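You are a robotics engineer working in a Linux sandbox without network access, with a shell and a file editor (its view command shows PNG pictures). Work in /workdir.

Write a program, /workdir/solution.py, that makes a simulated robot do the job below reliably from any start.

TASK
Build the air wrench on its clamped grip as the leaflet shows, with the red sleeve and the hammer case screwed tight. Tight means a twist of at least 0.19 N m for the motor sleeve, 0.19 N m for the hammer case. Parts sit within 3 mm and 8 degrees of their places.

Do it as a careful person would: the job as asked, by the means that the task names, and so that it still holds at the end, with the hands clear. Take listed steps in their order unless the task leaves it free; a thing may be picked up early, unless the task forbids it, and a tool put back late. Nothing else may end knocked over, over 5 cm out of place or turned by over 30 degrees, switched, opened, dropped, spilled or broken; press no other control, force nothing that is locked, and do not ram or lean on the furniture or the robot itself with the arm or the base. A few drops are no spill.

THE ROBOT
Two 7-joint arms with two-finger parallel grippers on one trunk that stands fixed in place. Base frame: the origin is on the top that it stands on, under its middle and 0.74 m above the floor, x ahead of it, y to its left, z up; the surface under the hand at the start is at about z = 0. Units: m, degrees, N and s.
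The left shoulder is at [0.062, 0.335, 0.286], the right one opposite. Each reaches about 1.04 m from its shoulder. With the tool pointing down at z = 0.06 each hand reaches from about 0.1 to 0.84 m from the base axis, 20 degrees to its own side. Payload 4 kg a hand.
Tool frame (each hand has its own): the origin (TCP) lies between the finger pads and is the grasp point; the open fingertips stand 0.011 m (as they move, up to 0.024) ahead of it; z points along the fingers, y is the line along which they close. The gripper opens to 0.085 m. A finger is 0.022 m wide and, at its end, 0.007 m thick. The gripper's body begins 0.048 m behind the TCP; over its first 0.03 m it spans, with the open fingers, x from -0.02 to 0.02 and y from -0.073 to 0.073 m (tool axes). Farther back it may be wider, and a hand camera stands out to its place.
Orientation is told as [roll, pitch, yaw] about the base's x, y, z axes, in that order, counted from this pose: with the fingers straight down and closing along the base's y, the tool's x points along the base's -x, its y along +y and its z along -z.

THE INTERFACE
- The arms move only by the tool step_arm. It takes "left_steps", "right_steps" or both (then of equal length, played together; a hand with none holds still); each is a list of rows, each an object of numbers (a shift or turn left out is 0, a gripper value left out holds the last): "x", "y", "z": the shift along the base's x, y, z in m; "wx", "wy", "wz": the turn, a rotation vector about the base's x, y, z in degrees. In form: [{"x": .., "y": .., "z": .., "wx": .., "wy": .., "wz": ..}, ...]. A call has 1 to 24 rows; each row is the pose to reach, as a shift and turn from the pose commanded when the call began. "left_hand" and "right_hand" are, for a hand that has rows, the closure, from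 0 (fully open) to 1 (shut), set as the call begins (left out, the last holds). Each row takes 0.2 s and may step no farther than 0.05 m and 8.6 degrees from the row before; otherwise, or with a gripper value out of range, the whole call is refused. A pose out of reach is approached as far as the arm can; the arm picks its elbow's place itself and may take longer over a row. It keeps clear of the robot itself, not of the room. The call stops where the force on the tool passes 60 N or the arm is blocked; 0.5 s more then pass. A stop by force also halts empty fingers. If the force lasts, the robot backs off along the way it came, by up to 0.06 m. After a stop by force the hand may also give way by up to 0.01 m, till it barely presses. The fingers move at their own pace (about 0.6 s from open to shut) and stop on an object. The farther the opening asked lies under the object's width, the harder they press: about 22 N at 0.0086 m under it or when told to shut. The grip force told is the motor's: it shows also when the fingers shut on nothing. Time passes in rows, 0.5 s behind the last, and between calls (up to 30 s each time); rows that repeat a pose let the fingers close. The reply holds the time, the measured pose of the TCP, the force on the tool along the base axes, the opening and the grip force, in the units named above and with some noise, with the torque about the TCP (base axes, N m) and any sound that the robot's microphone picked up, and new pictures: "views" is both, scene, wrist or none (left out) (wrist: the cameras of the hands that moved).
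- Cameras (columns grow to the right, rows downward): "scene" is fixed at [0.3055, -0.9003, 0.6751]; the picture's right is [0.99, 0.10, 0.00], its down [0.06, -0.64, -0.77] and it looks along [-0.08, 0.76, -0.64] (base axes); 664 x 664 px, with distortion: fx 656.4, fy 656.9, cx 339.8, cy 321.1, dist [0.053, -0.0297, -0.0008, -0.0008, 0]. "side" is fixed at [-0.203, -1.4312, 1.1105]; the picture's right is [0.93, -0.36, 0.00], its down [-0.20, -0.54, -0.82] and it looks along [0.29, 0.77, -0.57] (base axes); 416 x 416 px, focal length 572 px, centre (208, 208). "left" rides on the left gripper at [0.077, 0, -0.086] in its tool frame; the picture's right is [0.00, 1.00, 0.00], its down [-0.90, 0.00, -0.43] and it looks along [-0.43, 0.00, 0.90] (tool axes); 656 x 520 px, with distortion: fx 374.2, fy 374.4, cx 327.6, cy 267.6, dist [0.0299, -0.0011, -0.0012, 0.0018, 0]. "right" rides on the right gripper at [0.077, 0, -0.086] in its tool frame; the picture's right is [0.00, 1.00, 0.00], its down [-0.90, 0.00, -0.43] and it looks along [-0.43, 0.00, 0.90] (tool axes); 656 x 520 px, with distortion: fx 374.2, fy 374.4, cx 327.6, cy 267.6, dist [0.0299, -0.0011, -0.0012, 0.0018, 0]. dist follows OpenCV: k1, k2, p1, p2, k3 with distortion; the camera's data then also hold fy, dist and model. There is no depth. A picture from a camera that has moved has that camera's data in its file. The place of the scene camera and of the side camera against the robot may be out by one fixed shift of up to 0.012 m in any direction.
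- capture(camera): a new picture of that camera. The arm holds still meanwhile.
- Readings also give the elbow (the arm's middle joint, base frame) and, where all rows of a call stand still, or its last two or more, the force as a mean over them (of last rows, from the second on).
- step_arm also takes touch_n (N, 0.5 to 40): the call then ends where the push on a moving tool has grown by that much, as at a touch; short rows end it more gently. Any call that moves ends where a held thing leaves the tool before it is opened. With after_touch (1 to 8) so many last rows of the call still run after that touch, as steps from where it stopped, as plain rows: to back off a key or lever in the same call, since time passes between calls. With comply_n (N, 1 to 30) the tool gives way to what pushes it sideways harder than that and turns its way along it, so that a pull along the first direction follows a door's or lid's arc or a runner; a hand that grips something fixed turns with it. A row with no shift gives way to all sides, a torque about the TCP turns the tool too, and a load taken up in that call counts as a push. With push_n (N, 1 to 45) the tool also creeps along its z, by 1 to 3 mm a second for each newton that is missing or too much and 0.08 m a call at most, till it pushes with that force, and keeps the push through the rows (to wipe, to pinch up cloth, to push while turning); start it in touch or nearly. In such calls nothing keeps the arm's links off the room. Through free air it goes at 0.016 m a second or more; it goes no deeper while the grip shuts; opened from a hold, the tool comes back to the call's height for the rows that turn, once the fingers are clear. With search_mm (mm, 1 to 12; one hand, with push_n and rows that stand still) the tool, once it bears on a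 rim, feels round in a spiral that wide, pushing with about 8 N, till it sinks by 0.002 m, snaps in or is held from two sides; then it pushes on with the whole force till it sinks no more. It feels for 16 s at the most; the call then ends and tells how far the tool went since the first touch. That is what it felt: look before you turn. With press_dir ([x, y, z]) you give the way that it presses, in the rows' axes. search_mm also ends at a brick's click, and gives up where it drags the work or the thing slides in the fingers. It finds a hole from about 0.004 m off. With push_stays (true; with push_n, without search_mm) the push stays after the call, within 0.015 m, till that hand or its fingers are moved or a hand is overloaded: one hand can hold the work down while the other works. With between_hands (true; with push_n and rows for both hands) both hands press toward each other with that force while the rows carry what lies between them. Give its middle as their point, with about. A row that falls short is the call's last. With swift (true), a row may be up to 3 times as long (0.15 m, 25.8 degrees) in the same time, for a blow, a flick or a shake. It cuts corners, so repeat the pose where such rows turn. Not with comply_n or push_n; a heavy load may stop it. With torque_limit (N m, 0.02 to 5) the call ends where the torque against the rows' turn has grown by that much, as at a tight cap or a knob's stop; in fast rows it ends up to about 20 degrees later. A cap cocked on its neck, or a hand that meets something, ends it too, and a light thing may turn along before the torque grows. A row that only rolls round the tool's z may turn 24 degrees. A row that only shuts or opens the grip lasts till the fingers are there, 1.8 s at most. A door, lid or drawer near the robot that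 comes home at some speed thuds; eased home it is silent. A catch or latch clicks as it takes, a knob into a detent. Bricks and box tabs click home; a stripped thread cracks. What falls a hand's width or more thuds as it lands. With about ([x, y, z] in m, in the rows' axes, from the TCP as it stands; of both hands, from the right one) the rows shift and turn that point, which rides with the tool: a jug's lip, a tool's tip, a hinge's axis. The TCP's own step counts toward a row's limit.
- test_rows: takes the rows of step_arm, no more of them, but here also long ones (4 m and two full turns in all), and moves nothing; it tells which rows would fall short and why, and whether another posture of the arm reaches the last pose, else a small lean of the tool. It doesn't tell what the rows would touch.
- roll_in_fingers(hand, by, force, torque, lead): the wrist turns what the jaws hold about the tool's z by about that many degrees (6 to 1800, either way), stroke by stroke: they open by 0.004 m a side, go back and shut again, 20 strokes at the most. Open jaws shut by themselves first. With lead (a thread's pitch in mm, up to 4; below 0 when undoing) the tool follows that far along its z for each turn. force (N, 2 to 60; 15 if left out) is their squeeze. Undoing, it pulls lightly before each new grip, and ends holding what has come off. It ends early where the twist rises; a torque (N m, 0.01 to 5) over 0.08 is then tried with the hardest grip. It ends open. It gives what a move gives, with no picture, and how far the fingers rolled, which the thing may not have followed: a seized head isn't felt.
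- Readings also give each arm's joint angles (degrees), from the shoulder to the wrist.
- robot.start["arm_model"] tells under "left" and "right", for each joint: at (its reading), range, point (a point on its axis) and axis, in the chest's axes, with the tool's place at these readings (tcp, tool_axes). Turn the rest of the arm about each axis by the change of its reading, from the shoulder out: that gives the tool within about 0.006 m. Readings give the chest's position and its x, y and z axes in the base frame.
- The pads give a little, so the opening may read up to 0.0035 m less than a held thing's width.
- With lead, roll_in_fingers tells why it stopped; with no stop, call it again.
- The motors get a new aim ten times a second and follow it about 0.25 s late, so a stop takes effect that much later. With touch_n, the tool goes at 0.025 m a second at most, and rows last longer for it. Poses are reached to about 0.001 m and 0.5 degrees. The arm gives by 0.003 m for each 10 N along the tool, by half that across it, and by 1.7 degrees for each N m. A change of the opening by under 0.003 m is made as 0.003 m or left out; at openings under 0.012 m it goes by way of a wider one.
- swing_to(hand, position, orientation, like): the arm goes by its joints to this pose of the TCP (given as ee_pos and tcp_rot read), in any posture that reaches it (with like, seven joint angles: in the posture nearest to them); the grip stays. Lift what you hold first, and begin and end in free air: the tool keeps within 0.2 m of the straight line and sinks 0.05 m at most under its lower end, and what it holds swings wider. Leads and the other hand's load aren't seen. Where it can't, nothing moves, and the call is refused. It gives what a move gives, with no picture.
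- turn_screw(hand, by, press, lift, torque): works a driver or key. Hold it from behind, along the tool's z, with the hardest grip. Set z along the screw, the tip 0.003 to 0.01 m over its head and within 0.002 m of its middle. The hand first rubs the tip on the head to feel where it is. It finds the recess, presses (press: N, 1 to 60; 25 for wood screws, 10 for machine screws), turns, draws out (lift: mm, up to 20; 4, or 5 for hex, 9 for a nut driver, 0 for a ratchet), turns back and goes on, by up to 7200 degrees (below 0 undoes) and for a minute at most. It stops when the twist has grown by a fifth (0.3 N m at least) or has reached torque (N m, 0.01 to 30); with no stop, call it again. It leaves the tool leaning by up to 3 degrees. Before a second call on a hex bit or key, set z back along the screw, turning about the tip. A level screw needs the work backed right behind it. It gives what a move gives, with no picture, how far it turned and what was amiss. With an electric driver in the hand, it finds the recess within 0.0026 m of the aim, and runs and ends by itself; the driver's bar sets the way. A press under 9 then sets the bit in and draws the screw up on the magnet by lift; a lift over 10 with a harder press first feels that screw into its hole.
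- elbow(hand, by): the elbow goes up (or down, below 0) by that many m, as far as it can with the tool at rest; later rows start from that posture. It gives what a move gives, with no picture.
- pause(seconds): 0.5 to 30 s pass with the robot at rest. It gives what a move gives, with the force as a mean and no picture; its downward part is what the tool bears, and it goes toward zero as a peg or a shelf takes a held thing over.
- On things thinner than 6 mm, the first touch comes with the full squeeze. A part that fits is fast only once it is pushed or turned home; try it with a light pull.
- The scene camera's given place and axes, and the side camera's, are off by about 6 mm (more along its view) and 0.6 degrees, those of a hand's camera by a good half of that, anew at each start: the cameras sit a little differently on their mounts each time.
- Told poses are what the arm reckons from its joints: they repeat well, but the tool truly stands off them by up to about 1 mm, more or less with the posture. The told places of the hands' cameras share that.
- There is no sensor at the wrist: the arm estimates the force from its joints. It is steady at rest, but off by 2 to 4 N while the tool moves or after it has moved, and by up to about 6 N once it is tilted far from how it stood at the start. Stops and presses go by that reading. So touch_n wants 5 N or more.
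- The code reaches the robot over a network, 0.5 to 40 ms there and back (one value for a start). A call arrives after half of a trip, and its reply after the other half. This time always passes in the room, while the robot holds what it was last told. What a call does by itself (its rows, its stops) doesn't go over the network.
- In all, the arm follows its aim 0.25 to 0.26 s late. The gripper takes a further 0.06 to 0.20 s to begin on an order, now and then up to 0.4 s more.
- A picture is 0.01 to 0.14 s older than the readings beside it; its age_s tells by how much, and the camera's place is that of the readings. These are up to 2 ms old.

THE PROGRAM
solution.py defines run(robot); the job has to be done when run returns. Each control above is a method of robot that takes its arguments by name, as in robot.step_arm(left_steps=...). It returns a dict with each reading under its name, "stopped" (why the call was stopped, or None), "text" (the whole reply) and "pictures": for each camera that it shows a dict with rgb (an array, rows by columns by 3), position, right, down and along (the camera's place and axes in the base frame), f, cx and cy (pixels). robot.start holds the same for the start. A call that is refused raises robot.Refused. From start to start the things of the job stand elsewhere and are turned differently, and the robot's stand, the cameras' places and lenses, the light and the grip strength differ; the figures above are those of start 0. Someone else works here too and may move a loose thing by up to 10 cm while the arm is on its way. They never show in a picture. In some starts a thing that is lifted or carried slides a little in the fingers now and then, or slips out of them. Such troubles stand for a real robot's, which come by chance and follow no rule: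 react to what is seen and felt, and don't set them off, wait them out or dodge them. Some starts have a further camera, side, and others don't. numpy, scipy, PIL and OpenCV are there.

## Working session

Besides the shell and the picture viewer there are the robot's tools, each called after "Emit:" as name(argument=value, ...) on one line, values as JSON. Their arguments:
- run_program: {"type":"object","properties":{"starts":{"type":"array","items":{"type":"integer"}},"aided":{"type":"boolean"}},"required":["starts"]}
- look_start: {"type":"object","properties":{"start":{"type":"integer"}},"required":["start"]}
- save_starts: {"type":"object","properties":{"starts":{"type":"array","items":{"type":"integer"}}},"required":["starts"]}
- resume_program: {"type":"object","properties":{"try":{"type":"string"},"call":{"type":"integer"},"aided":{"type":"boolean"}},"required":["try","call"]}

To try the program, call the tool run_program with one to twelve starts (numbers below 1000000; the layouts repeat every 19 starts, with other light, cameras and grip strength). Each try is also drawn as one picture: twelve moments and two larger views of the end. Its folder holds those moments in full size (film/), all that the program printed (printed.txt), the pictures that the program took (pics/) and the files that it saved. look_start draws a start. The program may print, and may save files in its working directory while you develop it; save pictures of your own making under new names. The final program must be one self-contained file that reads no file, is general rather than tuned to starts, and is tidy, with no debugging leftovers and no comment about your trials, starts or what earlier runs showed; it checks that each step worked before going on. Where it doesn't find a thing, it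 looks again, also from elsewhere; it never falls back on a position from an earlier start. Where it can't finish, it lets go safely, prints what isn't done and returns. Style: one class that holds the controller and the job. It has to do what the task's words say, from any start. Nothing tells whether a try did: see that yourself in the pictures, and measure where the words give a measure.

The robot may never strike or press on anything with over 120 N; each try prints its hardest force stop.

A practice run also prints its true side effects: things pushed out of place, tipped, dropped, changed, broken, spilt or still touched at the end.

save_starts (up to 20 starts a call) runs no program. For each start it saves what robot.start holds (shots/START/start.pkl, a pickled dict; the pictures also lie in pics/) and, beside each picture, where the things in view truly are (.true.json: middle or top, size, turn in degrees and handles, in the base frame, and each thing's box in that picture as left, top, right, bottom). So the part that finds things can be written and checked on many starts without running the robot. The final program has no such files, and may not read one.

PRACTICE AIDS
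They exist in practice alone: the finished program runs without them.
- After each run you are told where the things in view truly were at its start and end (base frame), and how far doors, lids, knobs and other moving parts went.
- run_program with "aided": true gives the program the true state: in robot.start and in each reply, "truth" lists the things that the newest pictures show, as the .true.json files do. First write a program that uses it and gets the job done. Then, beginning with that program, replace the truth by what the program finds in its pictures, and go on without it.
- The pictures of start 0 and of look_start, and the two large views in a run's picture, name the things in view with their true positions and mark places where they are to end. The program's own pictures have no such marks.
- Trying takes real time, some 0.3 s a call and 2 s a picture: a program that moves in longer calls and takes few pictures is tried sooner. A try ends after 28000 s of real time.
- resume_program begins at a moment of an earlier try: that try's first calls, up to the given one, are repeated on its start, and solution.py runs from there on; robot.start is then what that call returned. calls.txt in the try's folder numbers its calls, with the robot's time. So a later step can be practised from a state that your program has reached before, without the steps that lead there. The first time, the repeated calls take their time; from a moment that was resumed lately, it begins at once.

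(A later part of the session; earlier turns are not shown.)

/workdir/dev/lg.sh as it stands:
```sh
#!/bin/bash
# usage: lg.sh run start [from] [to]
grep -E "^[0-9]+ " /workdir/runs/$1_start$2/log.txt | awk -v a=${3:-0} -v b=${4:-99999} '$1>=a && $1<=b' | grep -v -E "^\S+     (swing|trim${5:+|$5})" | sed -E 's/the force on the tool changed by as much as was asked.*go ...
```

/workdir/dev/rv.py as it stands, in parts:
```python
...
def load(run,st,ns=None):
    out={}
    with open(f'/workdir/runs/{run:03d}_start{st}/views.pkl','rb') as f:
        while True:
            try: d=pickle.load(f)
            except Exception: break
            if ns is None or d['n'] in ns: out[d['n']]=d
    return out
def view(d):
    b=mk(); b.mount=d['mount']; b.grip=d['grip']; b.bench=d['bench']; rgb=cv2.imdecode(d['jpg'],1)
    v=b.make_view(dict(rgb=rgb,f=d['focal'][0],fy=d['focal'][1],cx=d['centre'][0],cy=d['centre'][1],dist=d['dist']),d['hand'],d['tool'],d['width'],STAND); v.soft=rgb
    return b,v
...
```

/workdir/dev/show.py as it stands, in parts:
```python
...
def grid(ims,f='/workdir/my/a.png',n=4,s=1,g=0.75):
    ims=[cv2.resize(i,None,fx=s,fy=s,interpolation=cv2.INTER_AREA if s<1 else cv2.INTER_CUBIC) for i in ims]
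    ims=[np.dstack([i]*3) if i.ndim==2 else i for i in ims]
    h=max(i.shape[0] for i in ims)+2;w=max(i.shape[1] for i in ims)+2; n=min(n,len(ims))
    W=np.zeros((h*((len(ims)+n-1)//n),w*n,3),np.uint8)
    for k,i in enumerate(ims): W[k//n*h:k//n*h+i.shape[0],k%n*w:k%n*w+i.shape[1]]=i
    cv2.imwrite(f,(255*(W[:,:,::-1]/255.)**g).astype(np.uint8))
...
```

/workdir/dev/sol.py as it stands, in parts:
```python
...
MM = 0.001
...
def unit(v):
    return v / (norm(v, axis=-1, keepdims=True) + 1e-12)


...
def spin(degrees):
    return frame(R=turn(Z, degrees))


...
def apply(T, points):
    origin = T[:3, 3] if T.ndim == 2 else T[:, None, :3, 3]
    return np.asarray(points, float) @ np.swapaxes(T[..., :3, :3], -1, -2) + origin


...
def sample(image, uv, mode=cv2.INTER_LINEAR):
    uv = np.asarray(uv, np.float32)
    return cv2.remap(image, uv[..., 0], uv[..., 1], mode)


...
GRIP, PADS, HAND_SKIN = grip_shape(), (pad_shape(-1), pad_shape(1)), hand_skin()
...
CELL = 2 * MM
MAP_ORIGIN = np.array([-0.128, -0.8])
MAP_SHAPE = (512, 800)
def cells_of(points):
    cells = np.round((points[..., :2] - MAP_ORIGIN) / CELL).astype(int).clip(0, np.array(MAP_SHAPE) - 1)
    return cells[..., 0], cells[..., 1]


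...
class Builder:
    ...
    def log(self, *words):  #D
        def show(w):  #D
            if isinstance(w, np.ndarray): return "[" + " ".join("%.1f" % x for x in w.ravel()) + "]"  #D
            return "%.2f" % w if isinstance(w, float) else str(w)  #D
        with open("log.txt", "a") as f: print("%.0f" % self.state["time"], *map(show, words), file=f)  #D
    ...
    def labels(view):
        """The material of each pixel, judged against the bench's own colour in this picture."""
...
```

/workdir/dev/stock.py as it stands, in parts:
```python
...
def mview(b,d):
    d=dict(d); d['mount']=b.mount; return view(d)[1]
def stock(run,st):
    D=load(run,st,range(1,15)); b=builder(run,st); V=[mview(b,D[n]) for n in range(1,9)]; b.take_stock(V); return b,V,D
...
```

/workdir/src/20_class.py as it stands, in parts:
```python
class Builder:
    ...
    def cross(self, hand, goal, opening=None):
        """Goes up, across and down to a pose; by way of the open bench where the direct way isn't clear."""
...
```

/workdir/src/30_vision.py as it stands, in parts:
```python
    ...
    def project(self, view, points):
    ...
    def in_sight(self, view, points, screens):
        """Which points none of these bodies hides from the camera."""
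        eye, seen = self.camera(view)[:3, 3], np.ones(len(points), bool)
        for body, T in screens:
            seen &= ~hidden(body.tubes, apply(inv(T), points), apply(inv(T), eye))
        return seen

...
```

```bash
cd /workdir; grep -H -E "LOST" runs/01[0-3]_*/log.txt | grep -v start10[01] | cut -c6-100; L=runs/013_start1014/log.txt; t=$(grep "DRILL vane" $L | head -1 | cut -d' ' -f1); dev/lg.sh 013 1014 $t 9999 | grep -v -E "  (sight|in|held|check) " | awk '/ look /{printf "L%s ",$3; next}{print}' | cut -c1-170 | head -130
```

```text
010_start0/log.txt:338   LOST vane 0.00
010_start0/log.txt:545   LOST bearing 0.00
010_start0/log.txt:740   LOST cage 11.90
010_start0/log.txt:956   LOST anvil 0.00
011_start0/log.txt:354 LOST vane 0.00 [407.7 111.6 52.0]
011_start1/log.txt:116 LOST bearing 0.00 [508.8 211.7 134.4]
011_start1/log.txt:146 LOST bearing 14.70 [459.8 147.1 34.9]
011_start1/log.txt:186 LOST bearing 0.00 [398.9 12.3 114.6]
011_start1/log.txt:459 LOST vane 0.00 [409.1 111.6 47.7]
011_start1/log.txt:675 LOST sleeve 51.40 [273.3 32.2 60.2]
011_start3/log.txt:303 LOST vane 0.00 [355.1 284.3 86.7]
011_start3/log.txt:346 LOST vane 0.00 [341.7 366.3 43.5]
013_start3/log.txt:670 LOST pin 0.00 [505.1 -279.7 105.0]
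013_start3/log.txt:732 LOST pin 0.00 [493.5 -262.5 26.4]
361 DRILL vane
363 LOST vane 0.00 [359.3 200.6 150.2]
363 MISHAP the vane is not in the fingers
366 SEEK ['vane'] [359.3 200.6]
L42 L43 L44 387   FOUND vane 0.48 0.7931407 [420.2 223.7 0.9] 90.00
387 PICK vane 0.00 [351.1 297.1 22.4] left 3.00 [180.0 0.0 4.5] 1.49 16.00 None
L45 398   seen vane 0.41 [0.5 -0.1] [0.0 0.0 4.1]
398   wider vane 0.41 [0.5 -0.1] [0.0 0.0 4.3]
400   at [-0.3 0.0 -0.3] False False
401   shut 3.10 [0.4 0.1 -0.3] [0.9 0.2 -1.1]
L46 L47 L48 417 PICK vane 0.00 [362.0 227.7 22.4] right 3.00 [180.0 0.0 4.5] 1.56 16.00 None
L49 431   seen vane 0.39 [2.4 -0.8] [0.0 0.0 6.0]
431   wider vane 0.38 [2.3 -0.8] [0.0 0.0 6.3]
433   at [-0.1 -0.2 -0.4] False False
435   shut 3.10 [0.2 -0.2 -0.4] [1.3 3.3 -0.2]
438 DRILL vane
440 LOST vane 0.00 [400.2 213.2 145.3]
440 MISHAP the vane is not in the fingers
443 SEEK ['vane'] [400.2 213.2]
L50 L51 L52 460   FOUND vane 0.40 0.73312837 [368.9 220.4 17.4] 90.00
460 PICK vane 0.00 [356.4 261.4 22.4] right 3.00 [180.0 0.0 4.5] 1.09 16.00 None
L53 473   seen vane 0.39 [2.4 0.1] [0.0 0.0 6.0]
473   wider vane 0.39 [2.4 0.1] [0.0 0.0 6.3]
475   at [0.1 -0.6 0.2] False False
476   shut 3.10 [0.0 -0.6 0.4] [0.5 3.0 -0.7]
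L54 L55 L56 494 PICK vane 0.00 [345.2 332.5 22.4] left 3.00 [180.0 0.0 -4.5] 2.33 16.00 None
L57 504   seen vane 0.43 [0.8 -0.8] [0.0 0.0 -15.1]
504   wider vane 0.43 [0.7 -0.8] [0.0 0.0 -15.3]
504 MISHAP the vane has moved
506 PICK vane 0.00 [346.0 331.6 22.4] left 3.00 [180.0 0.0 -4.5] 2.07 16.00 None
L58 509   seen vane 0.47 [-0.1 -0.1] [0.0 0.0 -0.7]
509   wider vane 0.46 [-0.1 -0.1] [0.0 0.0 -0.7]
512   at [0.3 0.1 0.3] False False
513   shut 3.10 [-0.4 0.0 0.2] [2.1 1.5 1.4]
L59 L60 L61 528 PICK vane 0.00 [339.4 366.0 22.4] left 3.00 [180.0 0.0 4.5] 1.88 16.00 None
L62 533   seen vane 0.42 [1.0 -0.2] [0.0 0.0 2.4]
533   wider vane 0.42 [1.0 -0.2] [0.0 0.0 2.5]
536   at [0.4 0.5 -0.2] False False
538   shut 3.10 [-0.4 0.4 -0.2] [-0.2 -0.5 -1.6]
L63 L64 L65 558 PICK vane 90.00 [368.9 220.4 17.4] right 11.00 [270.0 -50.0] 11.42 24.00 [560.0 -240.0 19.4]
L66 569   seen vane 0.44 [-0.6 -0.1] [0.0 0.0 0.3]
573   at [0.6 -0.0 -1.4] True False
574   shut 10.90 [1.0 -1.9 -0.3] [4.1 -1.2 3.5]
577 DRILL vane
579 LOST vane 0.00 [382.2 218.0 89.3]
579 MISHAP the vane is not in the fingers
582 SEEK ['vane'] [382.2 218.0]
L67 L68 L69 602   FOUND vane 0.25 0.42389834 [376.9 178.0 17.4] 90.00
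602 PICK vane 90.00 [376.9 178.0 17.4] right 11.00 [270.0 -50.0] 11.86 24.00 [560.0 -240.0 19.4]
L70 624   seen vane 0.24 [0.7 1.8] [-0.0 0.0 -1.5]
624   wider vane 0.17 [1.2 12.7] [-0.0 0.0 -7.6]
624   wider vane 0.24 [0.7 1.8] [-0.0 0.0 -1.5]
628   at [-0.0 0.5 -0.8] True False
629   shut 3.10 [1.0 0.5 -0.1] [-0.1 1.6 5.9]
629 MISHAP the vane is not between the fingers
632 SEEK ['vane'] [377.7 180.3]
L71 L72 L73 659 MISHAP the vane can't be reached
673 SEEK ['vane', 'vane'] [420.2 223.7]
L74 L75 L76 691   FOUND vane 0.47 0.65771043 [420.0 223.4 0.9] 90.00
691   FOUND vane 0.23 0.3633048 [374.5 180.8 17.4] 90.00
691 PICK vane 90.00 [374.5 180.8 17.4] right 11.00 [270.0 -45.0] 11.37 24.00 [340.0 -100.0 19.4]
L77 718   seen vane 0.20 [-0.5 4.9] [-0.0 -0.0 9.6]
718   wider vane 0.03 [-9.2 14.2] [-0.0 -0.0 -10.7]
718   wider vane 0.20 [-0.5 4.9] [-0.0 -0.0 9.6]
722   at [0.2 0.4 -0.4] True False
723   shut 3.10 [0.6 1.3 -0.3] [0.5 1.7 7.3]
723 MISHAP the vane is not between the fingers
726 SEEK ['vane'] [374.1 182.3]
L78 L79 L80 751   FOUND vane 0.26 0.45266193 [371.1 190.2 17.4] 90.00
751 PICK vane 90.00 [371.1 190.2 17.4] right 11.00 [270.0 -50.0] 11.43 24.00 [560.0 -240.0 19.4]
L81 776   seen vane 0.27 [2.3 0.3] [0.0 0.0 -0.1]
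776   wider vane 0.26 [3.4 0.4] [-0.0 0.0 0.1]
776   wider vane 0.26 [3.4 0.5] [0.0 0.0 -0.1]
780   at [-0.3 -0.1 -0.5] True False
782   shut 3.10 [-0.3 0.8 -0.2] [-0.7 1.9 7.1]
782 MISHAP the vane is not between the fingers
785 SEEK ['vane'] [373.4 190.5]
L82 L83 L84 810   FOUND vane 0.25 0.47513145 [376.6 197.8 17.4] 90.00
810 PICK vane 90.00 [376.6 197.8 17.4] right 11.00 [270.0 -50.0] 11.43 24.00 [560.0 -240.0 19.4]
L85 831   seen vane 0.23 [1.9 -0.2] [-0.0 -0.0 -0.1]
831   wider vane 0.12 [17.4 -7.9] [0.0 -0.0 5.1]
831   wider vane 0.23 [1.9 -0.2] [-0.0 -0.0 -0.1]
838   at [-0.1 0.7 4.6] True False
838 MISHAP the fingers met something at the vane
840 SEEK [] [378.5 197.6]
L86 L87 L88 861 PICK vane 90.00 [378.5 197.6 17.4] left 11.00 [90.0 45.0] 12.26 24.00 [340.0 -100.0 19.4]
L89 874   seen vane 0.09 [0.6 -6.6] [-0.0 0.0 1.4]
874   wider vane 0.25 [19.3 -3.8] [0.0 0.0 8.5]
874   wider vane 0.11 [-1.7 2.4] 
874 MISHAP the vane is not where it was
877 SEEK ['vane'] [378.5 197.6]
L90 L91 L92 895   FOUND vane 0.25 0.46079654 [376.9 197.7 17.4] 90.00
895 PICK vane 90.00 [376.9 197.7 17.4] right 11.00 [270.0 -50.0] 11.43 24.00 [560.0 -240.0 19.4]
L93 917   seen vane 0.24 [1.4 -0.2] [-0.0 -0.0 -0.4]
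917   wider vane 0.21 [19.6 -6.3] [-0.0 0.0 9.1]
917   wider vane 0.24 [1.4 -0.2] [-0.0 -0.0 -0.4]
922   at [1.1 0.4 2.7] True False
924   shut 0.00 [-2.0 -1.2 1.9] [2.2 0.7 0.7]
924 MISHAP the vane is not between the fingers
927 SEEK ['vane'] [378.5 197.5]
L94 L95 L96 948   FOUND vane 0.22 0.43635395 [381.8 189.5 17.4] 90.00
948 PICK vane 90.00 [381.8 189.5 17.4] right 11.00 [270.0 -50.0] 11.22 24.00 [560.0 -240.0 19.4]
L97 972   seen vane 0.25 [0.5 3.3] [0.0 0.0 0.5]
972   wider vane 0.33 [-9.6 8.5] [-0.0 0.0 0.8]
972   wider vane 0.33 [-9.6 8.5] [-0.0 0.0 0.8]
972 MISHAP the vane has moved
975 PICK vane 90.00 [372.2 198.3 17.4] right 11.00 [270.0 -50.0] 11.22 24.00 [560.0 -240.0 19.4]
L98 977   seen vane 0.22 [-0.1 -0.1] [-0.0 -0.0 -0.3]
977   wider vane 0.21 [2.7 -14.5] [-0.0 -0.0 5.5]
977   wider vane 0.22 [-0.1 -0.1] [-0.0 -0.0 -0.3]
981   at [0.2 0.2 -0.5] True False
982   shut 3.10 [-0.1 -0.3 -0.8] [-1.2 0.2 7.1]
982 MISHAP the vane is not between the fingers
985 SEEK ['vane'] [372.1 198.1]
L99 L100 L101 1010 PICK pin 0.00 [181.9 -46.3 14.0] left 8.00 [90.0 0.0] 0.06 21.00 [340.0 -100.0 14.0]
L102 1029   seen pin 0.30 [0.3 0.3] 
1029   wider pin 0.30 [0.3 0.3] 
1029   wider pin 0.30 [0.3 0.3] 
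1031   at [-0.1 0.5 -0.4] False False
1033   shut 8.10 [0.2 -0.1 -0.2] [-0.3 0.0 -1.5]
L103 1043   down True [-0.3 -0.1 0.2] [1.0 -0.9 -3.0]
1045 PICK spring 0.00 [157.1 87.6 8.4] right 16.60 [270.0 0.0] 0.24 29.60 [180.0 140.0 8.4]
L104 1058   seen spring 0.34 [-0.1 -0.6] 
1058   wider spring 0.34 [-0.1 -0.6] 
1058   wider spring 0.34 [-0.1 -0.6] 
1061   at [0.5 -0.1 -0.7] False False
1062   shut 16.70 [0.0 -0.2 0.6] [3.0 0.8 0.8]
L105 1072   down True [-0.1 0.2] [1.2 3.6]
1074 PICK bearing 0.00 [362.2 106.6 4.4] right 28.00 [280.0 0.0 8.0] 1.48 41.00 [560.0 -240.0 4.4]
L106 1080   seen bearing 0.37 [1.7 -1.1] 
```

```bash
cd /workdir/dev; cat > t.py <<'E'
from stock import *
run,st=13,1014
b,V,D=stock(run,st); D=load(run,st,[67,68,69,70,74,75,76,77,81])
for t in D[76]['truth']:
    if t['name']=='vane' and t['tilt']: print(t)
im=np.zeros(MAP_SHAPE+(3,),np.uint8); im[...,0]=np.clip(b.room*1500,0,200)+(b.room>0)*55; im[...,1]=b.wood*128
for p in D[76]['parts']:
    r,c=cells_of(apply(p[2],KN[p[0]].skin)); im[r,c]=(255,255,0)
im=cv2.resize(im[130:390,350:680][::-1,::-1],None,fx=2,fy=2,interpolation=0)[:520,:656]
grid([mview(b,D[n]).soft for n in (74,75,76,77,81)]+[im],n=3,s=.8)
E
python3 t.py
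```

```text
{'name': 'vane', 'centre': [0.376, 0.181, 0.021], 'size': [0.011, 0.003, 0.04], 'yaw': -58.0, 'tilt': 90, 'foot_top_z': [0.016, 0.027]}
{'name': 'vane', 'centre': [0.421, 0.223, 0.002], 'size': [0.011, 0.003, 0.04], 'yaw': -167.0, 'tilt': 90, 'foot_top_z': [0.0, 0.003]}
```

View /workdir/my/a.png

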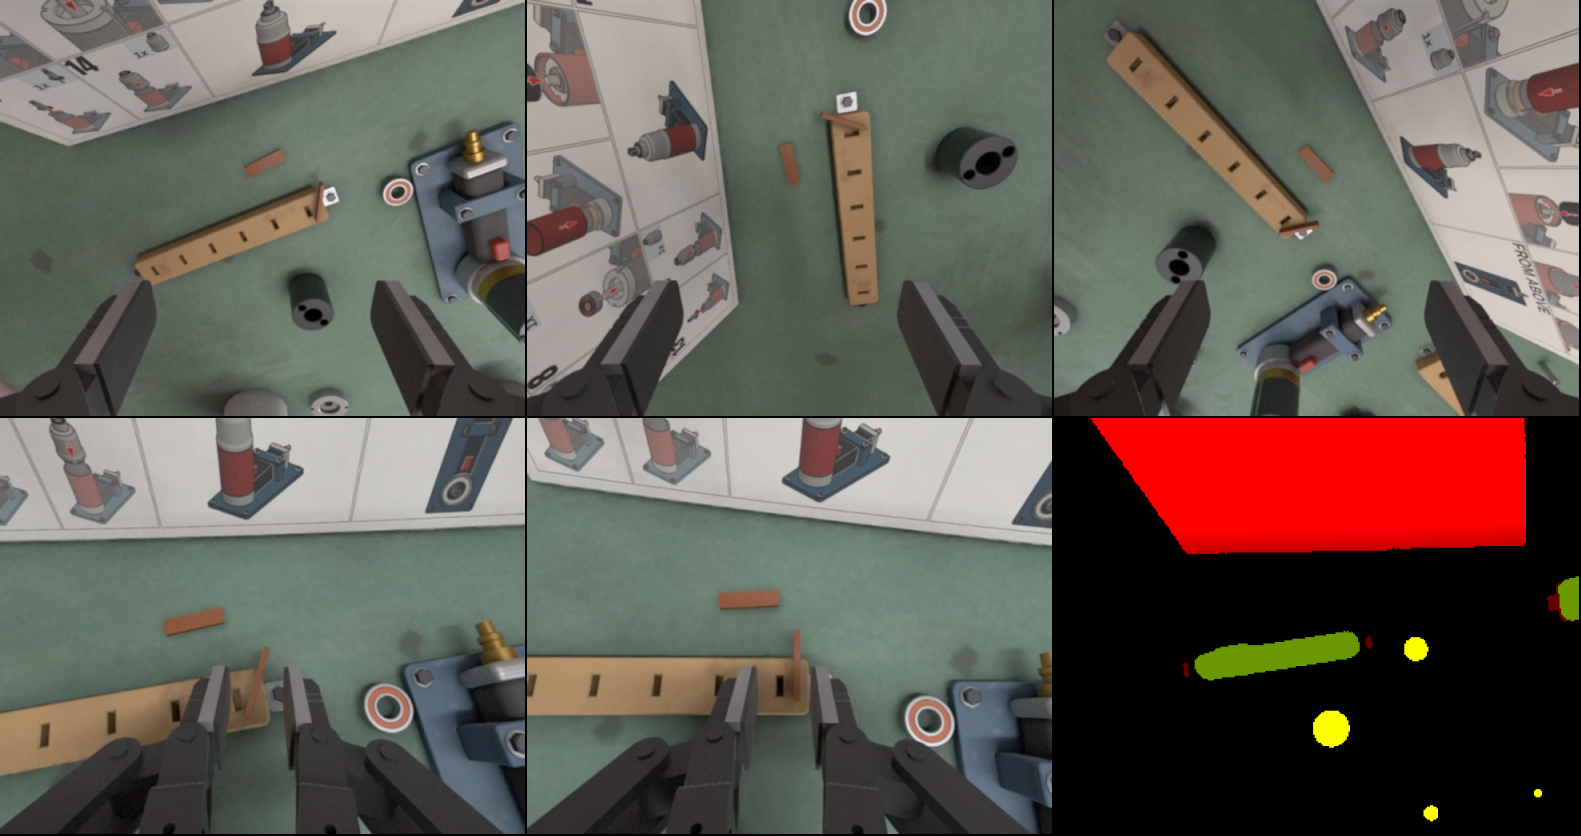

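```bash
cd /workdir/dev; cat > t.py <<'E'
from stock import *
for run,st in((13,1014),(11,0),(11,17)):
    b,V,D=stock(run,st)
    big=(b.room>.07)&(b.room<.9); xs=MAP_ORIGIN[0]+CELL*np.arange(MAP_SHAPE[0]); ys=MAP_ORIGIN[1]+CELL*np.arange(MAP_SHAPE[1])
    G=b.grip['left']; yy=G[1,3]+np.array([.1,.3]); foot=np.array([[xs[np.argmax(big[:,np.argmin(abs(ys-y))]&(xs>.35))],y,0] for y in yy])
    u=unit(foot[1]-foot[0]); w=np.cross(u,Z); res=[]
    for back in np.arange(-.02,.021,.002):
      for deg in np.arange(50,80,1):
        a,c=np.mgrid[-.1:.3:.002,.02:.15:.002]; P=foot[0]+w*back+a[...,None]*u+c[...,None]*(w*math.cos(math.radians(deg))+Z*math.sin(math.radians(deg)))
        I=[(sample(v.soft.mean(2,dtype=np.float32),b.project(v,P)),sample(v.clear,b.project(v,P))>0) for v in (V[0],V[1],V[5])]
        s=0
        for i,j in((0,1),(1,2)):
            m=I[i][1]&I[j][1]
            if m.sum()>200: s+=np.corrcoef(I[i][0][m],I[j][0][m])[0,1]
        res.append((s,back*1e3,deg))
    print(st,foot[:,:2],np.array(sorted(res)[-3:]))
E
python3 t.py; cat > t1.py <<'E'
from stock import *
import glob
R=[]
for run,st in [(13,s) for s in(0,3,12,14,15,16,1009,1011,1013,1014)]:
    L=open(f'/workdir/runs/{run:03d}_start{st}/log.txt').read().split('\n'); ns=[]
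    for k,l in enumerate(L):
        if '  check' in l and 'True' not in l:
            ns.append([int(x.split()[-1]) for x in L[max(0,k-4):k] if ' look ' in x][-2:])
    D=load(run,st,sum(ns,[]))
    for pair in ns:
        d=D[pair[0]]
        if d['stack'][-1][0]!='vane': continue
        b,_=view(d); V=[view(D[n])[1] for n in pair]; h=d['hand']; G=d['grip'][h]
        seats=[s for n,s in d['stack'] if n=='vane']; screens=[(GRIP,G)]+[(KN[n],G@s) for n,s in d['stack'] if n!='vane']
        truth=[t for t in d['truth'] if t['name']=='vane' and t['centre'][2]>.06]
        for k in range(6):
            T=G@spin(60*k)@seats[0]; top=apply(T,np.array([[x,y,40] for x in(-3,-1.5,0,1.5,3) for y in(-.6,0,.6)])*MM)
            there=any(norm(np.array(t['centre'][:2])-T[:2,3])<.006 for t in truth)
            for v in V:
                ok=b.in_sight(v,top,screens)&(sample(v.clear,b.project(v,top)[None],0)[0]>0)
                if ok.sum()<8: continue
                level=np.log(v.soft.astype(np.float32)+4); colour=level[...,::2]-level[...,1:2]; m=(b.labels(v)==0)&(v.clear>0)
                bench=np.median(colour[m],0); c=sample(colour,b.project(v,top[ok])[None])[0].mean(0)-bench
                br=sample(v.soft[...,0],b.project(v,top[ok])[None])[0].mean()/np.median(v.soft)
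                R.append((st,there,*c,br))
R=np.array(R); pickle.dump(R,open('vanecol.pkl','wb'))
for st in np.unique(R[:,0]):
    for th in(1,0):
        r=R[(R[:,0]==st)&(R[:,1]==th)][:,2:]
        if len(r): print(int(st),th,len(r),*[np.percentile(r[:,k],[0,5,50,95,100]) for k in range(3)])
E
python3 t1.py
```

```text
1014 [[0.49 0.13]
 [0.48 0.33]] [[  1.75  -2.    61.  ]
 [  1.75  -2.    60.  ]
 [  1.76 -14.    79.  ]]
0 [[ 0.57 -0.02]
 [ 0.74  0.18]] [[ 0.76  4.   77.  ]
 [ 0.77  6.   78.  ]
 [ 0.77  8.   79.  ]]
17 [[0.46 0.07]
 [0.58 0.27]] [[ 1.04 -2.   77.  ]
 [ 1.06 -0.   78.  ]
 [ 1.06  2.   79.  ]]
0 1 21 [0.45 0.56 0.62 0.72 0.79] [-0.23 -0.2  -0.06 -0.03  0.02] [0.65 0.67 1.15 1.34 1.37]
0 0 29 [0.1  0.16 0.31 0.47 0.64] [-0.16 -0.07  0.12  0.2   0.21] [0.01 0.04 0.1  0.44 1.09]
3 1 36 [0.59 0.62 0.67 0.77 0.81] [-0.25 -0.23 -0.13 -0.08 -0.06] [0.8  0.81 1.18 1.62 1.73]
3 0 24 [0.09 0.12 0.22 0.32 0.39] [-0.05  0.1   0.13  0.14  0.14] [0.01 0.03 0.09 0.35 0.41]
12 1 34 [0.58 0.61 0.69 0.83 0.94] [-0.27 -0.26 -0.14 -0.05 -0.02] [0.54 0.66 1.1  1.43 1.54]
12 0 26 [0.06 0.07 0.26 0.37 0.45] [-0.06  0.08  0.13  0.35  0.4 ] [0.02 0.03 0.09 0.25 0.25]
14 1 24 [0.53 0.54 0.61 0.73 0.8 ] [-0.31 -0.17 -0.06  0.    0.01] [0.5  0.53 1.05 1.41 1.51]
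14 0 38 [0.18 0.2  0.26 0.4  0.47] [-0.15 -0.    0.14  0.2   0.24] [0.06 0.07 0.15 0.42 0.48]
15 1 45 [0.54 0.57 0.66 0.8  0.84] [-0.32 -0.27 -0.12 -0.04 -0.03] [0.81 0.85 1.11 1.52 1.64]
15 0 26 [0.11 0.14 0.33 0.49 0.5 ] [0.03 0.06 0.11 0.16 0.16] [0.01 0.02 0.07 0.42 0.47]
16 1 23 [0.49 0.52 0.63 0.73 0.77] [-0.19 -0.19 -0.08 -0.01 -0.01] [0.59 0.64 1.06 1.3  1.41]
16 0 29 [0.17 0.19 0.31 0.4  0.49] [-0.03  0.01  0.13  0.23  0.32] [0.03 0.04 0.16 0.42 0.58]
1009 1 23 [0.53 0.56 0.65 0.73 0.81] [-0.24 -0.23 -0.11 -0.04 -0.03] [0.61 0.63 1.1  1.35 1.4 ]
1009 0 29 [0.19 0.19 0.33 0.4  0.53] [-0.08 -0.06  0.11  0.38  0.44] [0.05 0.06 0.12 0.37 0.46]
1011 1 49 [0.55 0.58 0.62 0.77 0.82] [-0.28 -0.26 -0.08 -0.03  0.  ] [0.68 0.78 1.21 1.55 1.9 ]
1011 0 31 [0.13 0.2  0.31 0.49 0.6 ] [-0.04  0.01  0.16  0.23  0.24] [0.02 0.04 0.11 0.31 0.45]
1013 1 13 [0.28 0.29 0.41 0.67 0.67] [-0.23 -0.22 -0.08 -0.01 -0.01] [0.72 0.74 0.84 1.05 1.05]
1013 0 38 [0.07 0.14 0.24 0.39 0.42] [-0.41 -0.27  0.09  0.17  0.19] [0.02 0.03 0.23 0.48 0.51]
1014 1 17 [0.61 0.61 0.67 0.81 0.83] [-0.28 -0.26 -0.12 -0.06 -0.05] [0.65 0.73 1.14 1.5  1.65]
1014 0 23 [0.16 0.17 0.25 0.63 0.67] [-0.02 -0.01  0.13  0.17  0.17] [0.02 0.03 0.07 0.19 0.23]
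```

```bash
cd /workdir/dev; cat > t.py <<'E'
from stock import *
run,st=13,1014
b,V,D=stock(run,st); D=load(run,st,[74,75,76,77]); W=[mview(b,D[n]) for n in D]
big=(b.room>.07)&(b.room<.9); xs=MAP_ORIGIN[0]+CELL*np.arange(MAP_SHAPE[0]); ys=MAP_ORIGIN[1]+CELL*np.arange(MAP_SHAPE[1])
yy=[.1,.3]; foot=np.array([[xs[np.argmax(big[:,np.argmin(abs(ys-y))]&(xs>.35))],y,0] for y in yy])
u=unit(foot[1]-foot[0]); w=np.cross(u,Z); res=[]; VS=[V[0],V[1]]+W
def warp(back,deg):
    c,a=np.mgrid[.2:.0:-.001,-.05:.25:.001]; P=foot[0]+w*back+a[...,None]*u+c[...,None]*(w*math.cos(math.radians(deg))+Z*math.sin(math.radians(deg)))
    return [(sample(v.soft.mean(2,dtype=np.float32),b.project(v,P)),sample(v.clear,b.project(v,P))>0) for v in VS]
for back in np.arange(-.02,.021,.002):
  for deg in np.arange(50,86,1):
    I=warp(back,deg); s=0
    for i in range(6):
      for j in range(i):
        m=I[i][1]&I[j][1]
        if m.sum()>2000: s+=np.corrcoef(I[i][0][m],I[j][0][m])[0,1]
    res.append((s,back*1e3,deg))
print(foot,np.array(sorted(res)[-8:])); _,back,deg=max(res)
grid([np.repeat((i*m).astype(np.uint8)[...,None],3,2) for i,m in warp(back/1e3,deg)],n=3)
E
python3 t.py
```

```text
[[0.49 0.1  0.  ]
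 [0.48 0.3  0.  ]] [[ 12.91 -10.    57.  ]
 [ 13.06  -8.    59.  ]
 [ 13.08  -6.    58.  ]
 [ 13.09  -4.    60.  ]
 [ 13.1   -8.    57.  ]
 [ 13.19  -6.    60.  ]
 [ 13.27  -8.    58.  ]
 [ 13.39  -6.    59.  ]]
```

View /workdir/start0/pics/000_side.png

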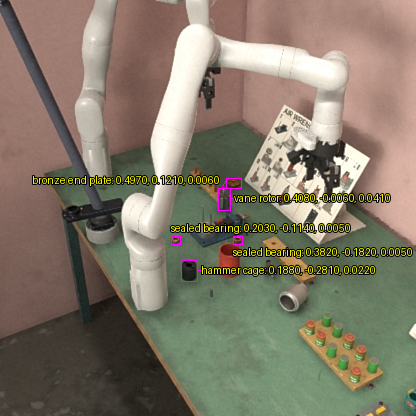

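```bash
cd /workdir; for s in 3 12 15 1011; do t=$(grep "PICK anvil" runs/013_start$s/log.txt | head -1 | cut -d' ' -f1); echo == $s; dev/lg.sh 013 $s $t 9999 | grep -E "PICK|watch|held|SLID|sight| in |check|DETOUR|UNCLEAR|screw|MISHAP|STOP" | cut -c1-150; done; t=$(grep "MISHAP the vane doesn" runs/013_start16/log.txt | head -1 | cut -d' ' -f1); dev/lg.sh 013 16 $((t-25)) $((t+110)) | cut -c1-170
```

```text
== 3
958   check 0.36 -2.00 else 0.30 4.00 colour 0.64
958 PICK anvil 96.40 [146.9 -272.6 12.2] left 20.00 [60.0 120.0] 9.15 33.00 [240.0 -140.0 12.2]
987   held 0.42 1
994 PICK anvil 96.40 [240.0 -140.0 12.2] right 20.00 [60.0 55.0] 10.72 33.00 None
1024   sight 0.66 [0.2 0.1] 
1024   watch 6.00 0.12
1036   sight 0.68 [0.3 -0.7 -0.5] 
1036   held 0.35 2
1036   SLID 0.35 [0.6 -0.1 -0.5] [0.0 0.1 1.2]
1041   in True 125.75 want 125.50 [-0.6 -0.1] [0.7 -1.4 0.2]
1046   check 0.35 -2.00 else 0.33 4.00 colour True
1046 PICK case 94.20 [257.1 -330.1 27.7] right 54.70 [90.0 50.0] 11.61 67.70 [240.0 180.0 40.0]
1079   held 0.34 1
1087 PICK case 0.00 [240.0 180.0 40.1] right 54.70 [350.0 0.0] 0.01 67.70 None
1108   sight 0.77 [0.3 -0.1] 
1108   held 0.38 1
1118   in True 111.14 want 111.50 [-0.3 0.1] [-1.6 -3.4 0.3]
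1182   screw 165.10 None 920.00 []
1208   screw 164.90 the twist at the wrist rose to the torque asked for 143.00 []
== 12
814   check 0.35 -2.00 else 0.29 4.00 colour 0.60
814 PICK anvil 96.39 [510.9 -67.3 12.2] right 20.00 [300.0 -90.0] 7.09 33.00 [300.0 -120.0 12.2]
835   held 0.44 1
841 PICK anvil 96.40 [300.0 -120.0 12.2] left 20.00 [290.0 -55.0] 10.65 33.00 None
878   sight 0.59 [-0.6 0.1] 
878   watch 5.89 0.12
891   sight 0.67 [-0.7 0.8 -0.6] 
891   held 0.36 2
891   SLID 0.38 [0.2 0.1 -0.0] [0.0 -0.6 -0.4]
898   in True 125.95 want 125.50 [-1.0 -0.2] [-2.6 0.6 2.4]
902   check 0.39 1.00 else 0.16 4.00 colour True
902 PICK case 94.20 [559.6 -171.2 27.7] right 54.70 [90.0 90.0] 7.49 67.70 [280.0 -120.0 27.7]
925   held 0.34 1
932 PICK case 94.20 [280.0 -120.0 27.7] left 54.70 [270.0 -50.0] 11.42 67.70 [300.0 -40.0 40.0]
964   held 0.39 1
972 PICK case 0.00 [300.0 -40.0 40.0] left 54.70 [160.0 0.0] 0.02 67.70 None
988   sight 0.70 [-0.0 0.3] 
988   held 0.31 1
999   in True 111.71 want 111.50 [-0.2 0.1] [-0.3 0.2 1.1]
1060   screw 165.20 None 880.00 []
1087   screw 164.70 the twist at the wrist rose to the torque asked for 172.00 []
== 15
942   check 0.36 -2.00 else 0.30 4.00 colour 0.64
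942 PICK anvil 96.32 [158.2 -166.9 12.3] left 20.00 [90.0 105.0] 7.27 28.00 [540.0 300.0 12.2]
966   held 0.43 1
973 PICK anvil 96.40 [540.0 300.0 12.2] left 20.00 [90.0 55.0] 10.97 33.00 None
1002   sight 0.66 [-0.8 -0.0] 
1002   watch 6.09 0.12
1013   sight 0.78 [-0.2 0.2 0.1] 
1013   held 0.29 2
1013   SLID 0.36 [-0.2 -0.1 -0.1] [-0.1 3.3 2.6]
1020   in True 125.84 want 125.50 [-0.5 0.2] [3.6 1.6 2.5]
1025   check 0.37 1.00 else 0.37 5.00 colour True
1025 PICK case 94.20 [247.1 -206.5 27.7] right 54.70 [90.0 50.0] 11.84 67.70 [240.0 100.0 40.0]
1061   held 0.34 1
1068 PICK case 0.00 [240.0 100.0 40.0] right 54.70 [350.0 0.0] 0.02 67.70 None
1089   sight 0.77 [-0.1 -0.1] 
1089   held 0.39 1
1099   in True 111.80 want 111.50 [0.2 -0.1] [-0.1 -0.5 -3.2]
1167   screw 166.10 None 930.00 []
1193   screw 165.50 the twist at the wrist rose to the torque asked for 143.00 []
== 1011
1638   check 0.36 -1.00 else 0.32 4.00 colour 0.67
1638 PICK anvil 96.32 [339.1 -255.1 12.3] left 20.00 [270.0 -90.0] 6.00 33.00 [240.0 -240.0 12.2]
1663   held 0.44 1
1671 PICK anvil 96.40 [240.0 -240.0 12.2] left 20.00 [270.0 -45.0] 11.02 33.00 None
1694   sight 0.53 [-0.2 0.5] 
1694   watch 6.26 0.12
1705   sight 0.70 [0.6 0.8 -0.5] 
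1705   held 0.43 2
1705   SLID 0.42 [0.1 -0.1 -0.5] [0.1 -0.2 1.1]
1710   in True 125.98 want 125.50 [0.3 -0.3] [-1.6 1.5 3.3]
1715   check 0.41 0.00 else 0.18 9.00 colour True
1715 PICK case 94.20 [471.1 -452.9 27.7] right 54.70 [270.0 -90.0] 7.65 67.70 [220.0 180.0 27.7]
1734 MISHAP the case is not in the fingers
1755 PICK case 94.20 [467.8 -444.8 27.7] right 54.70 [270.0 -90.0] 7.46 67.70 [220.0 180.0 27.7]
1785   held 0.38 1
1793 PICK case 94.20 [220.0 180.0 27.7] right 54.70 [270.0 -50.0] 10.52 67.70 [240.0 100.0 40.0]
1817   held 0.36 1
1824 PICK case 0.00 [240.0 100.0 40.0] right 54.70 [10.0 0.0] 0.02 67.70 None
1840   sight 0.73 [-0.1 0.2] 
1840   held 0.36 1
1850   in True 111.49 want 111.50 [0.2 -0.5] [1.3 -1.0 3.6]
1918   screw 165.70 None 930.00 []
1944   screw 165.30 the twist at the wrist rose to the torque asked for 143.00 []
320     look 43
320   sight 0.62 [1.1 -0.5] [0.0 0.0 0.5]
324   in False 73.92 want 74.00 [0.1 -0.2] [-0.2 -0.8 -1.7]
328     look 44
329     look 45
329   check 0.27 1.00 else 0.13 4.00 colour 0.04
332     look 46
336     look 47
344     look 48
344   check 0.42 -2.00 else 0.33 4.00 colour 0.00
344 MISHAP the vane doesn't sit in its place
351     look 49
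355     look 50
364     look 51
364   check 0.42 -2.00 else 0.33 4.00 colour 0.00
364 SEEK ['vane'] [294.3 -112.6]
369     look 52
373     look 53
382     look 54
382 PICK vane 0.00 [390.1 215.9 22.4] left 3.00 [180.0 0.0 -4.5] 0.86 16.00 None
395     look 55
395   seen vane 0.47 [0.8 0.5] [0.0 0.0 2.3]
395   wider vane 0.46 [0.8 0.5] [0.0 0.0 2.9]
398   at [0.6 -0.6 0.1] False False
399   shut 3.20 [-0.6 -0.6 0.1] [-0.5 -0.5 -1.2]
405     look 56
405   sight 0.64 [1.1 -0.8] [0.0 0.0 1.0]
410   in True 92.22 want 74.00 [0.8 -1.6] [0.8 1.5 0.5]
410     look 57
428   search 91.83 None  position: [0.0, 0.0, 0.2858]
429   in True 92.04 want 74.00 [1.6 -0.7] [0.7 -0.3 -2.1]
429     look 58
446   search 91.94 None  position: [0.0, 0.0, 0.2858]
448   in True 92.14 want 74.00 [2.5 0.4] [-0.4 0.9 1.0]
448     look 59
```

```bash
cd /workdir; dev/lg.sh 013 1013 80 900 | grep -E "PICK|SEEK|FOUND|GONE|MISHAP|check|DRILL|seen|sight" | cut -c1-130 | head -70
```

```text
89 PICK spring 0.00 [309.7 -182.3 8.4] left 16.60 [100.0 0.0 8.0] 2.49 29.60 [460.0 20.0 8.4]
104   seen spring 0.25 [-2.8 0.3] 
110 DRILL spring
112 MISHAP the spring is not in the fingers
114 SEEK ['vane', 'vane', 'vane', 'vane', 'vane', 'vane', 'bearing', 'spring'] [300.8 -169.4]
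134   FOUND bearing 0.42 0.48550528 [317.9 -106.1 20.3] 90.00
134   FOUND spring 0.38 0.79131246 [308.2 -182.5 8.4] 0.00
134 PICK bearing 0.00 [208.6 18.4 4.4] left 28.00 [120.0 0.0] 0.90 41.00 None
154   seen bearing 0.38 [-1.5 -0.9] 
164   sight 0.72 [-0.2 0.2] 
175   check 0.34 -1.00 else 0.19 4.00 colour True
175 PICK bronze plate 0.00 [460.4 -172.0 5.4] left 52.00 [170.0 0.0] 1.33 65.00 None
180   seen bronze plate 0.46 [-2.1 0.1] [0.0 0.0 -0.1]
191   sight 0.72 [0.1 0.1] 
204   check 0.49 0.00 else 0.25 4.00 colour True
204 PICK rotor 0.00 [371.2 -233.0 40.4] left 12.00 [130.0 0.0] 0.09 25.00 None
208   seen rotor 0.41 [-1.8 -0.6] [0.0 0.0 0.7]
218   sight 0.74 [0.4 -0.4] 
228   check 0.47 -1.00 else 0.22 4.00 colour True
228 PICK cylinder 0.00 [351.3 3.9 19.4] left 52.00  0.23 65.00 None
235   seen cylinder 0.47 [-1.2 -0.6] [0.0 0.0 1.1]
246   sight 0.70 [-0.1 -0.9] 
259   check 0.52 0.00 else 0.31 4.00 colour True
259 SEEK ['vane', 'vane', 'vane', 'vane', 'vane', 'vane'] [300.8 -169.4]
277 SEEK ['vane', 'vane', 'vane', 'vane', 'vane', 'vane'] [310.0 -90.0]
307 PICK vane 0.00 [413.1 78.1 19.4] left 3.00 [180.0 0.0 4.5] 1.45 16.00 None
323   seen vane 0.23 [-1.8 1.2] [0.0 0.0 -1.1]
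323 MISHAP the vane has moved
325 PICK vane 0.00 [418.6 43.6 19.4] left 3.00 [180.0 0.0 4.5] 1.46 16.00 None
328   seen vane 0.23 [-3.3 1.7] [0.0 0.0 -1.4]
328 MISHAP the vane has moved
330 PICK vane 0.00 [410.9 77.3 19.4] left 3.00 [180.0 0.0 4.5] 1.12 16.00 None
333   seen vane 0.36 [0.3 -0.5] [0.0 0.0 0.3]
342   sight 0.75 [0.1 -1.0] [0.0 0.0 -1.3]
350   check 0.39 0.00 else 0.29 5.00 colour 0.09
371   check 0.38 0.00 else 0.26 4.00 colour 0.19
371 PICK vane 0.00 [416.4 42.6 19.4] left 3.00 [180.0 0.0 -4.5] 1.08 16.00 None
376   seen vane 0.37 [0.4 -0.5] [0.0 0.0 1.6]
388   sight 0.71 [-0.1 -1.6] [0.0 0.0 0.8]
399   check 0.24 0.00 else 0.16 9.00 colour 0.00
419   check 0.28 -2.00 else 0.22 4.00 colour 0.00
419 MISHAP the vane doesn't sit in its place
441   check 0.27 0.00 else 0.19 4.00 colour 0.33
441 SEEK ['vane', 'vane', 'vane', 'vane', 'vane'] [307.3 -112.0]
461 SEEK ['vane', 'vane', 'vane', 'vane', 'vane'] [310.0 -90.0]
490 SEEK ['vane', 'vane', 'vane', 'vane', 'vane'] [310.0 -260.0]
516 SEEK ['vane', 'vane', 'vane', 'vane', 'vane'] [140.0 -90.0]
544 SEEK ['vane', 'vane', 'vane', 'vane', 'vane'] [480.0 -90.0]
571 SEEK ['vane', 'vane', 'vane', 'vane', 'vane'] [310.0 80.0]
599   FOUND vane 0.25 0.71932614 [390.8 216.3 19.4] 0.00
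599   FOUND vane 0.23 0.6616491 [406.9 111.1 19.4] 0.00
599 PICK vane 0.00 [390.8 216.3 19.4] left 3.00 [180.0 0.0 -4.5] 1.00 16.00 None
617   seen vane 0.36 [-1.1 -1.3] [0.0 0.0 13.9]
629   sight 0.69 [-0.2 -1.0] [0.0 0.0 -0.4]
712   sight 0.63 [0.6 -0.0] [0.0 0.0 -2.2]
716 MISHAP the right arm was held up
718 MISHAP the right arm was held up
720 MISHAP the right arm was held up
722 MISHAP the right arm was held up
724 MISHAP the right arm was held up
726 MISHAP the right arm was held up
728 MISHAP the right arm was held up
730 MISHAP the right arm was held up
731 MISHAP the left arm was held up
732 MISHAP the left arm was held up
733 MISHAP the left arm was held up
733 MISHAP the left arm was held up
734 MISHAP the left arm was held up
735 MISHAP the left arm was held up
736 MISHAP the left arm was held up
```

```bash
cd /workdir/dev; python3 - <<'E'
from rv import *
D=load(13,1013,[1,2,3,4])
for n in D:
    im=cv2.imdecode(D[n]['jpg'],1)
    print(n,[(im[...,c]>=250).mean().round(2) for c in range(3)],(im.min(2)>=245).mean().round(2))
im=cv2.imdecode(D[1]['jpg'],1)
for name,(x,y) in dict(wood=(385,342),wood2=(470,334),bench=(300,300),bench2=(100,100),bench3=(450,250),vane=(546,322),blue=(650,360)).items(): print(name,im[y-1:y+2,x-1:x+2].reshape(-1,3).mean(0).round())
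im=cv2.imdecode(D[2]['jpg'],1)
for name,(x,y) in dict(wood=(195,331),bench=(300,250),bench2=(50,100),bench3=(450,250),bronze=(510,275),wood3=(630,262)).items(): print(name,im[y-1:y+2,x-1:x+2].reshape(-1,3).mean(0).round())
E
```

```text
1 [np.float64(0.16), np.float64(0.29), np.float64(0.08)] 0.09
2 [np.float64(0.45), np.float64(0.62), np.float64(0.32)] 0.36
3 [np.float64(0.17), np.float64(0.36), np.float64(0.06)] 0.07
4 [np.float64(0.14), np.float64(0.26), np.float64(0.01)] 0.01
wood [254. 254. 194.]
wood2 [103.  79.  63.]
bench [226. 254. 211.]
bench2 [177. 195. 158.]
bench3 [227. 255. 215.]
vane [153.  75.  38.]
blue [181. 206. 228.]
wood [255. 254. 203.]
bench [246. 253. 233.]
bench2 [228. 254. 211.]
bench3 [254. 254. 252.]
bronze [254. 254. 233.]
wood3 [254. 254. 222.]
```

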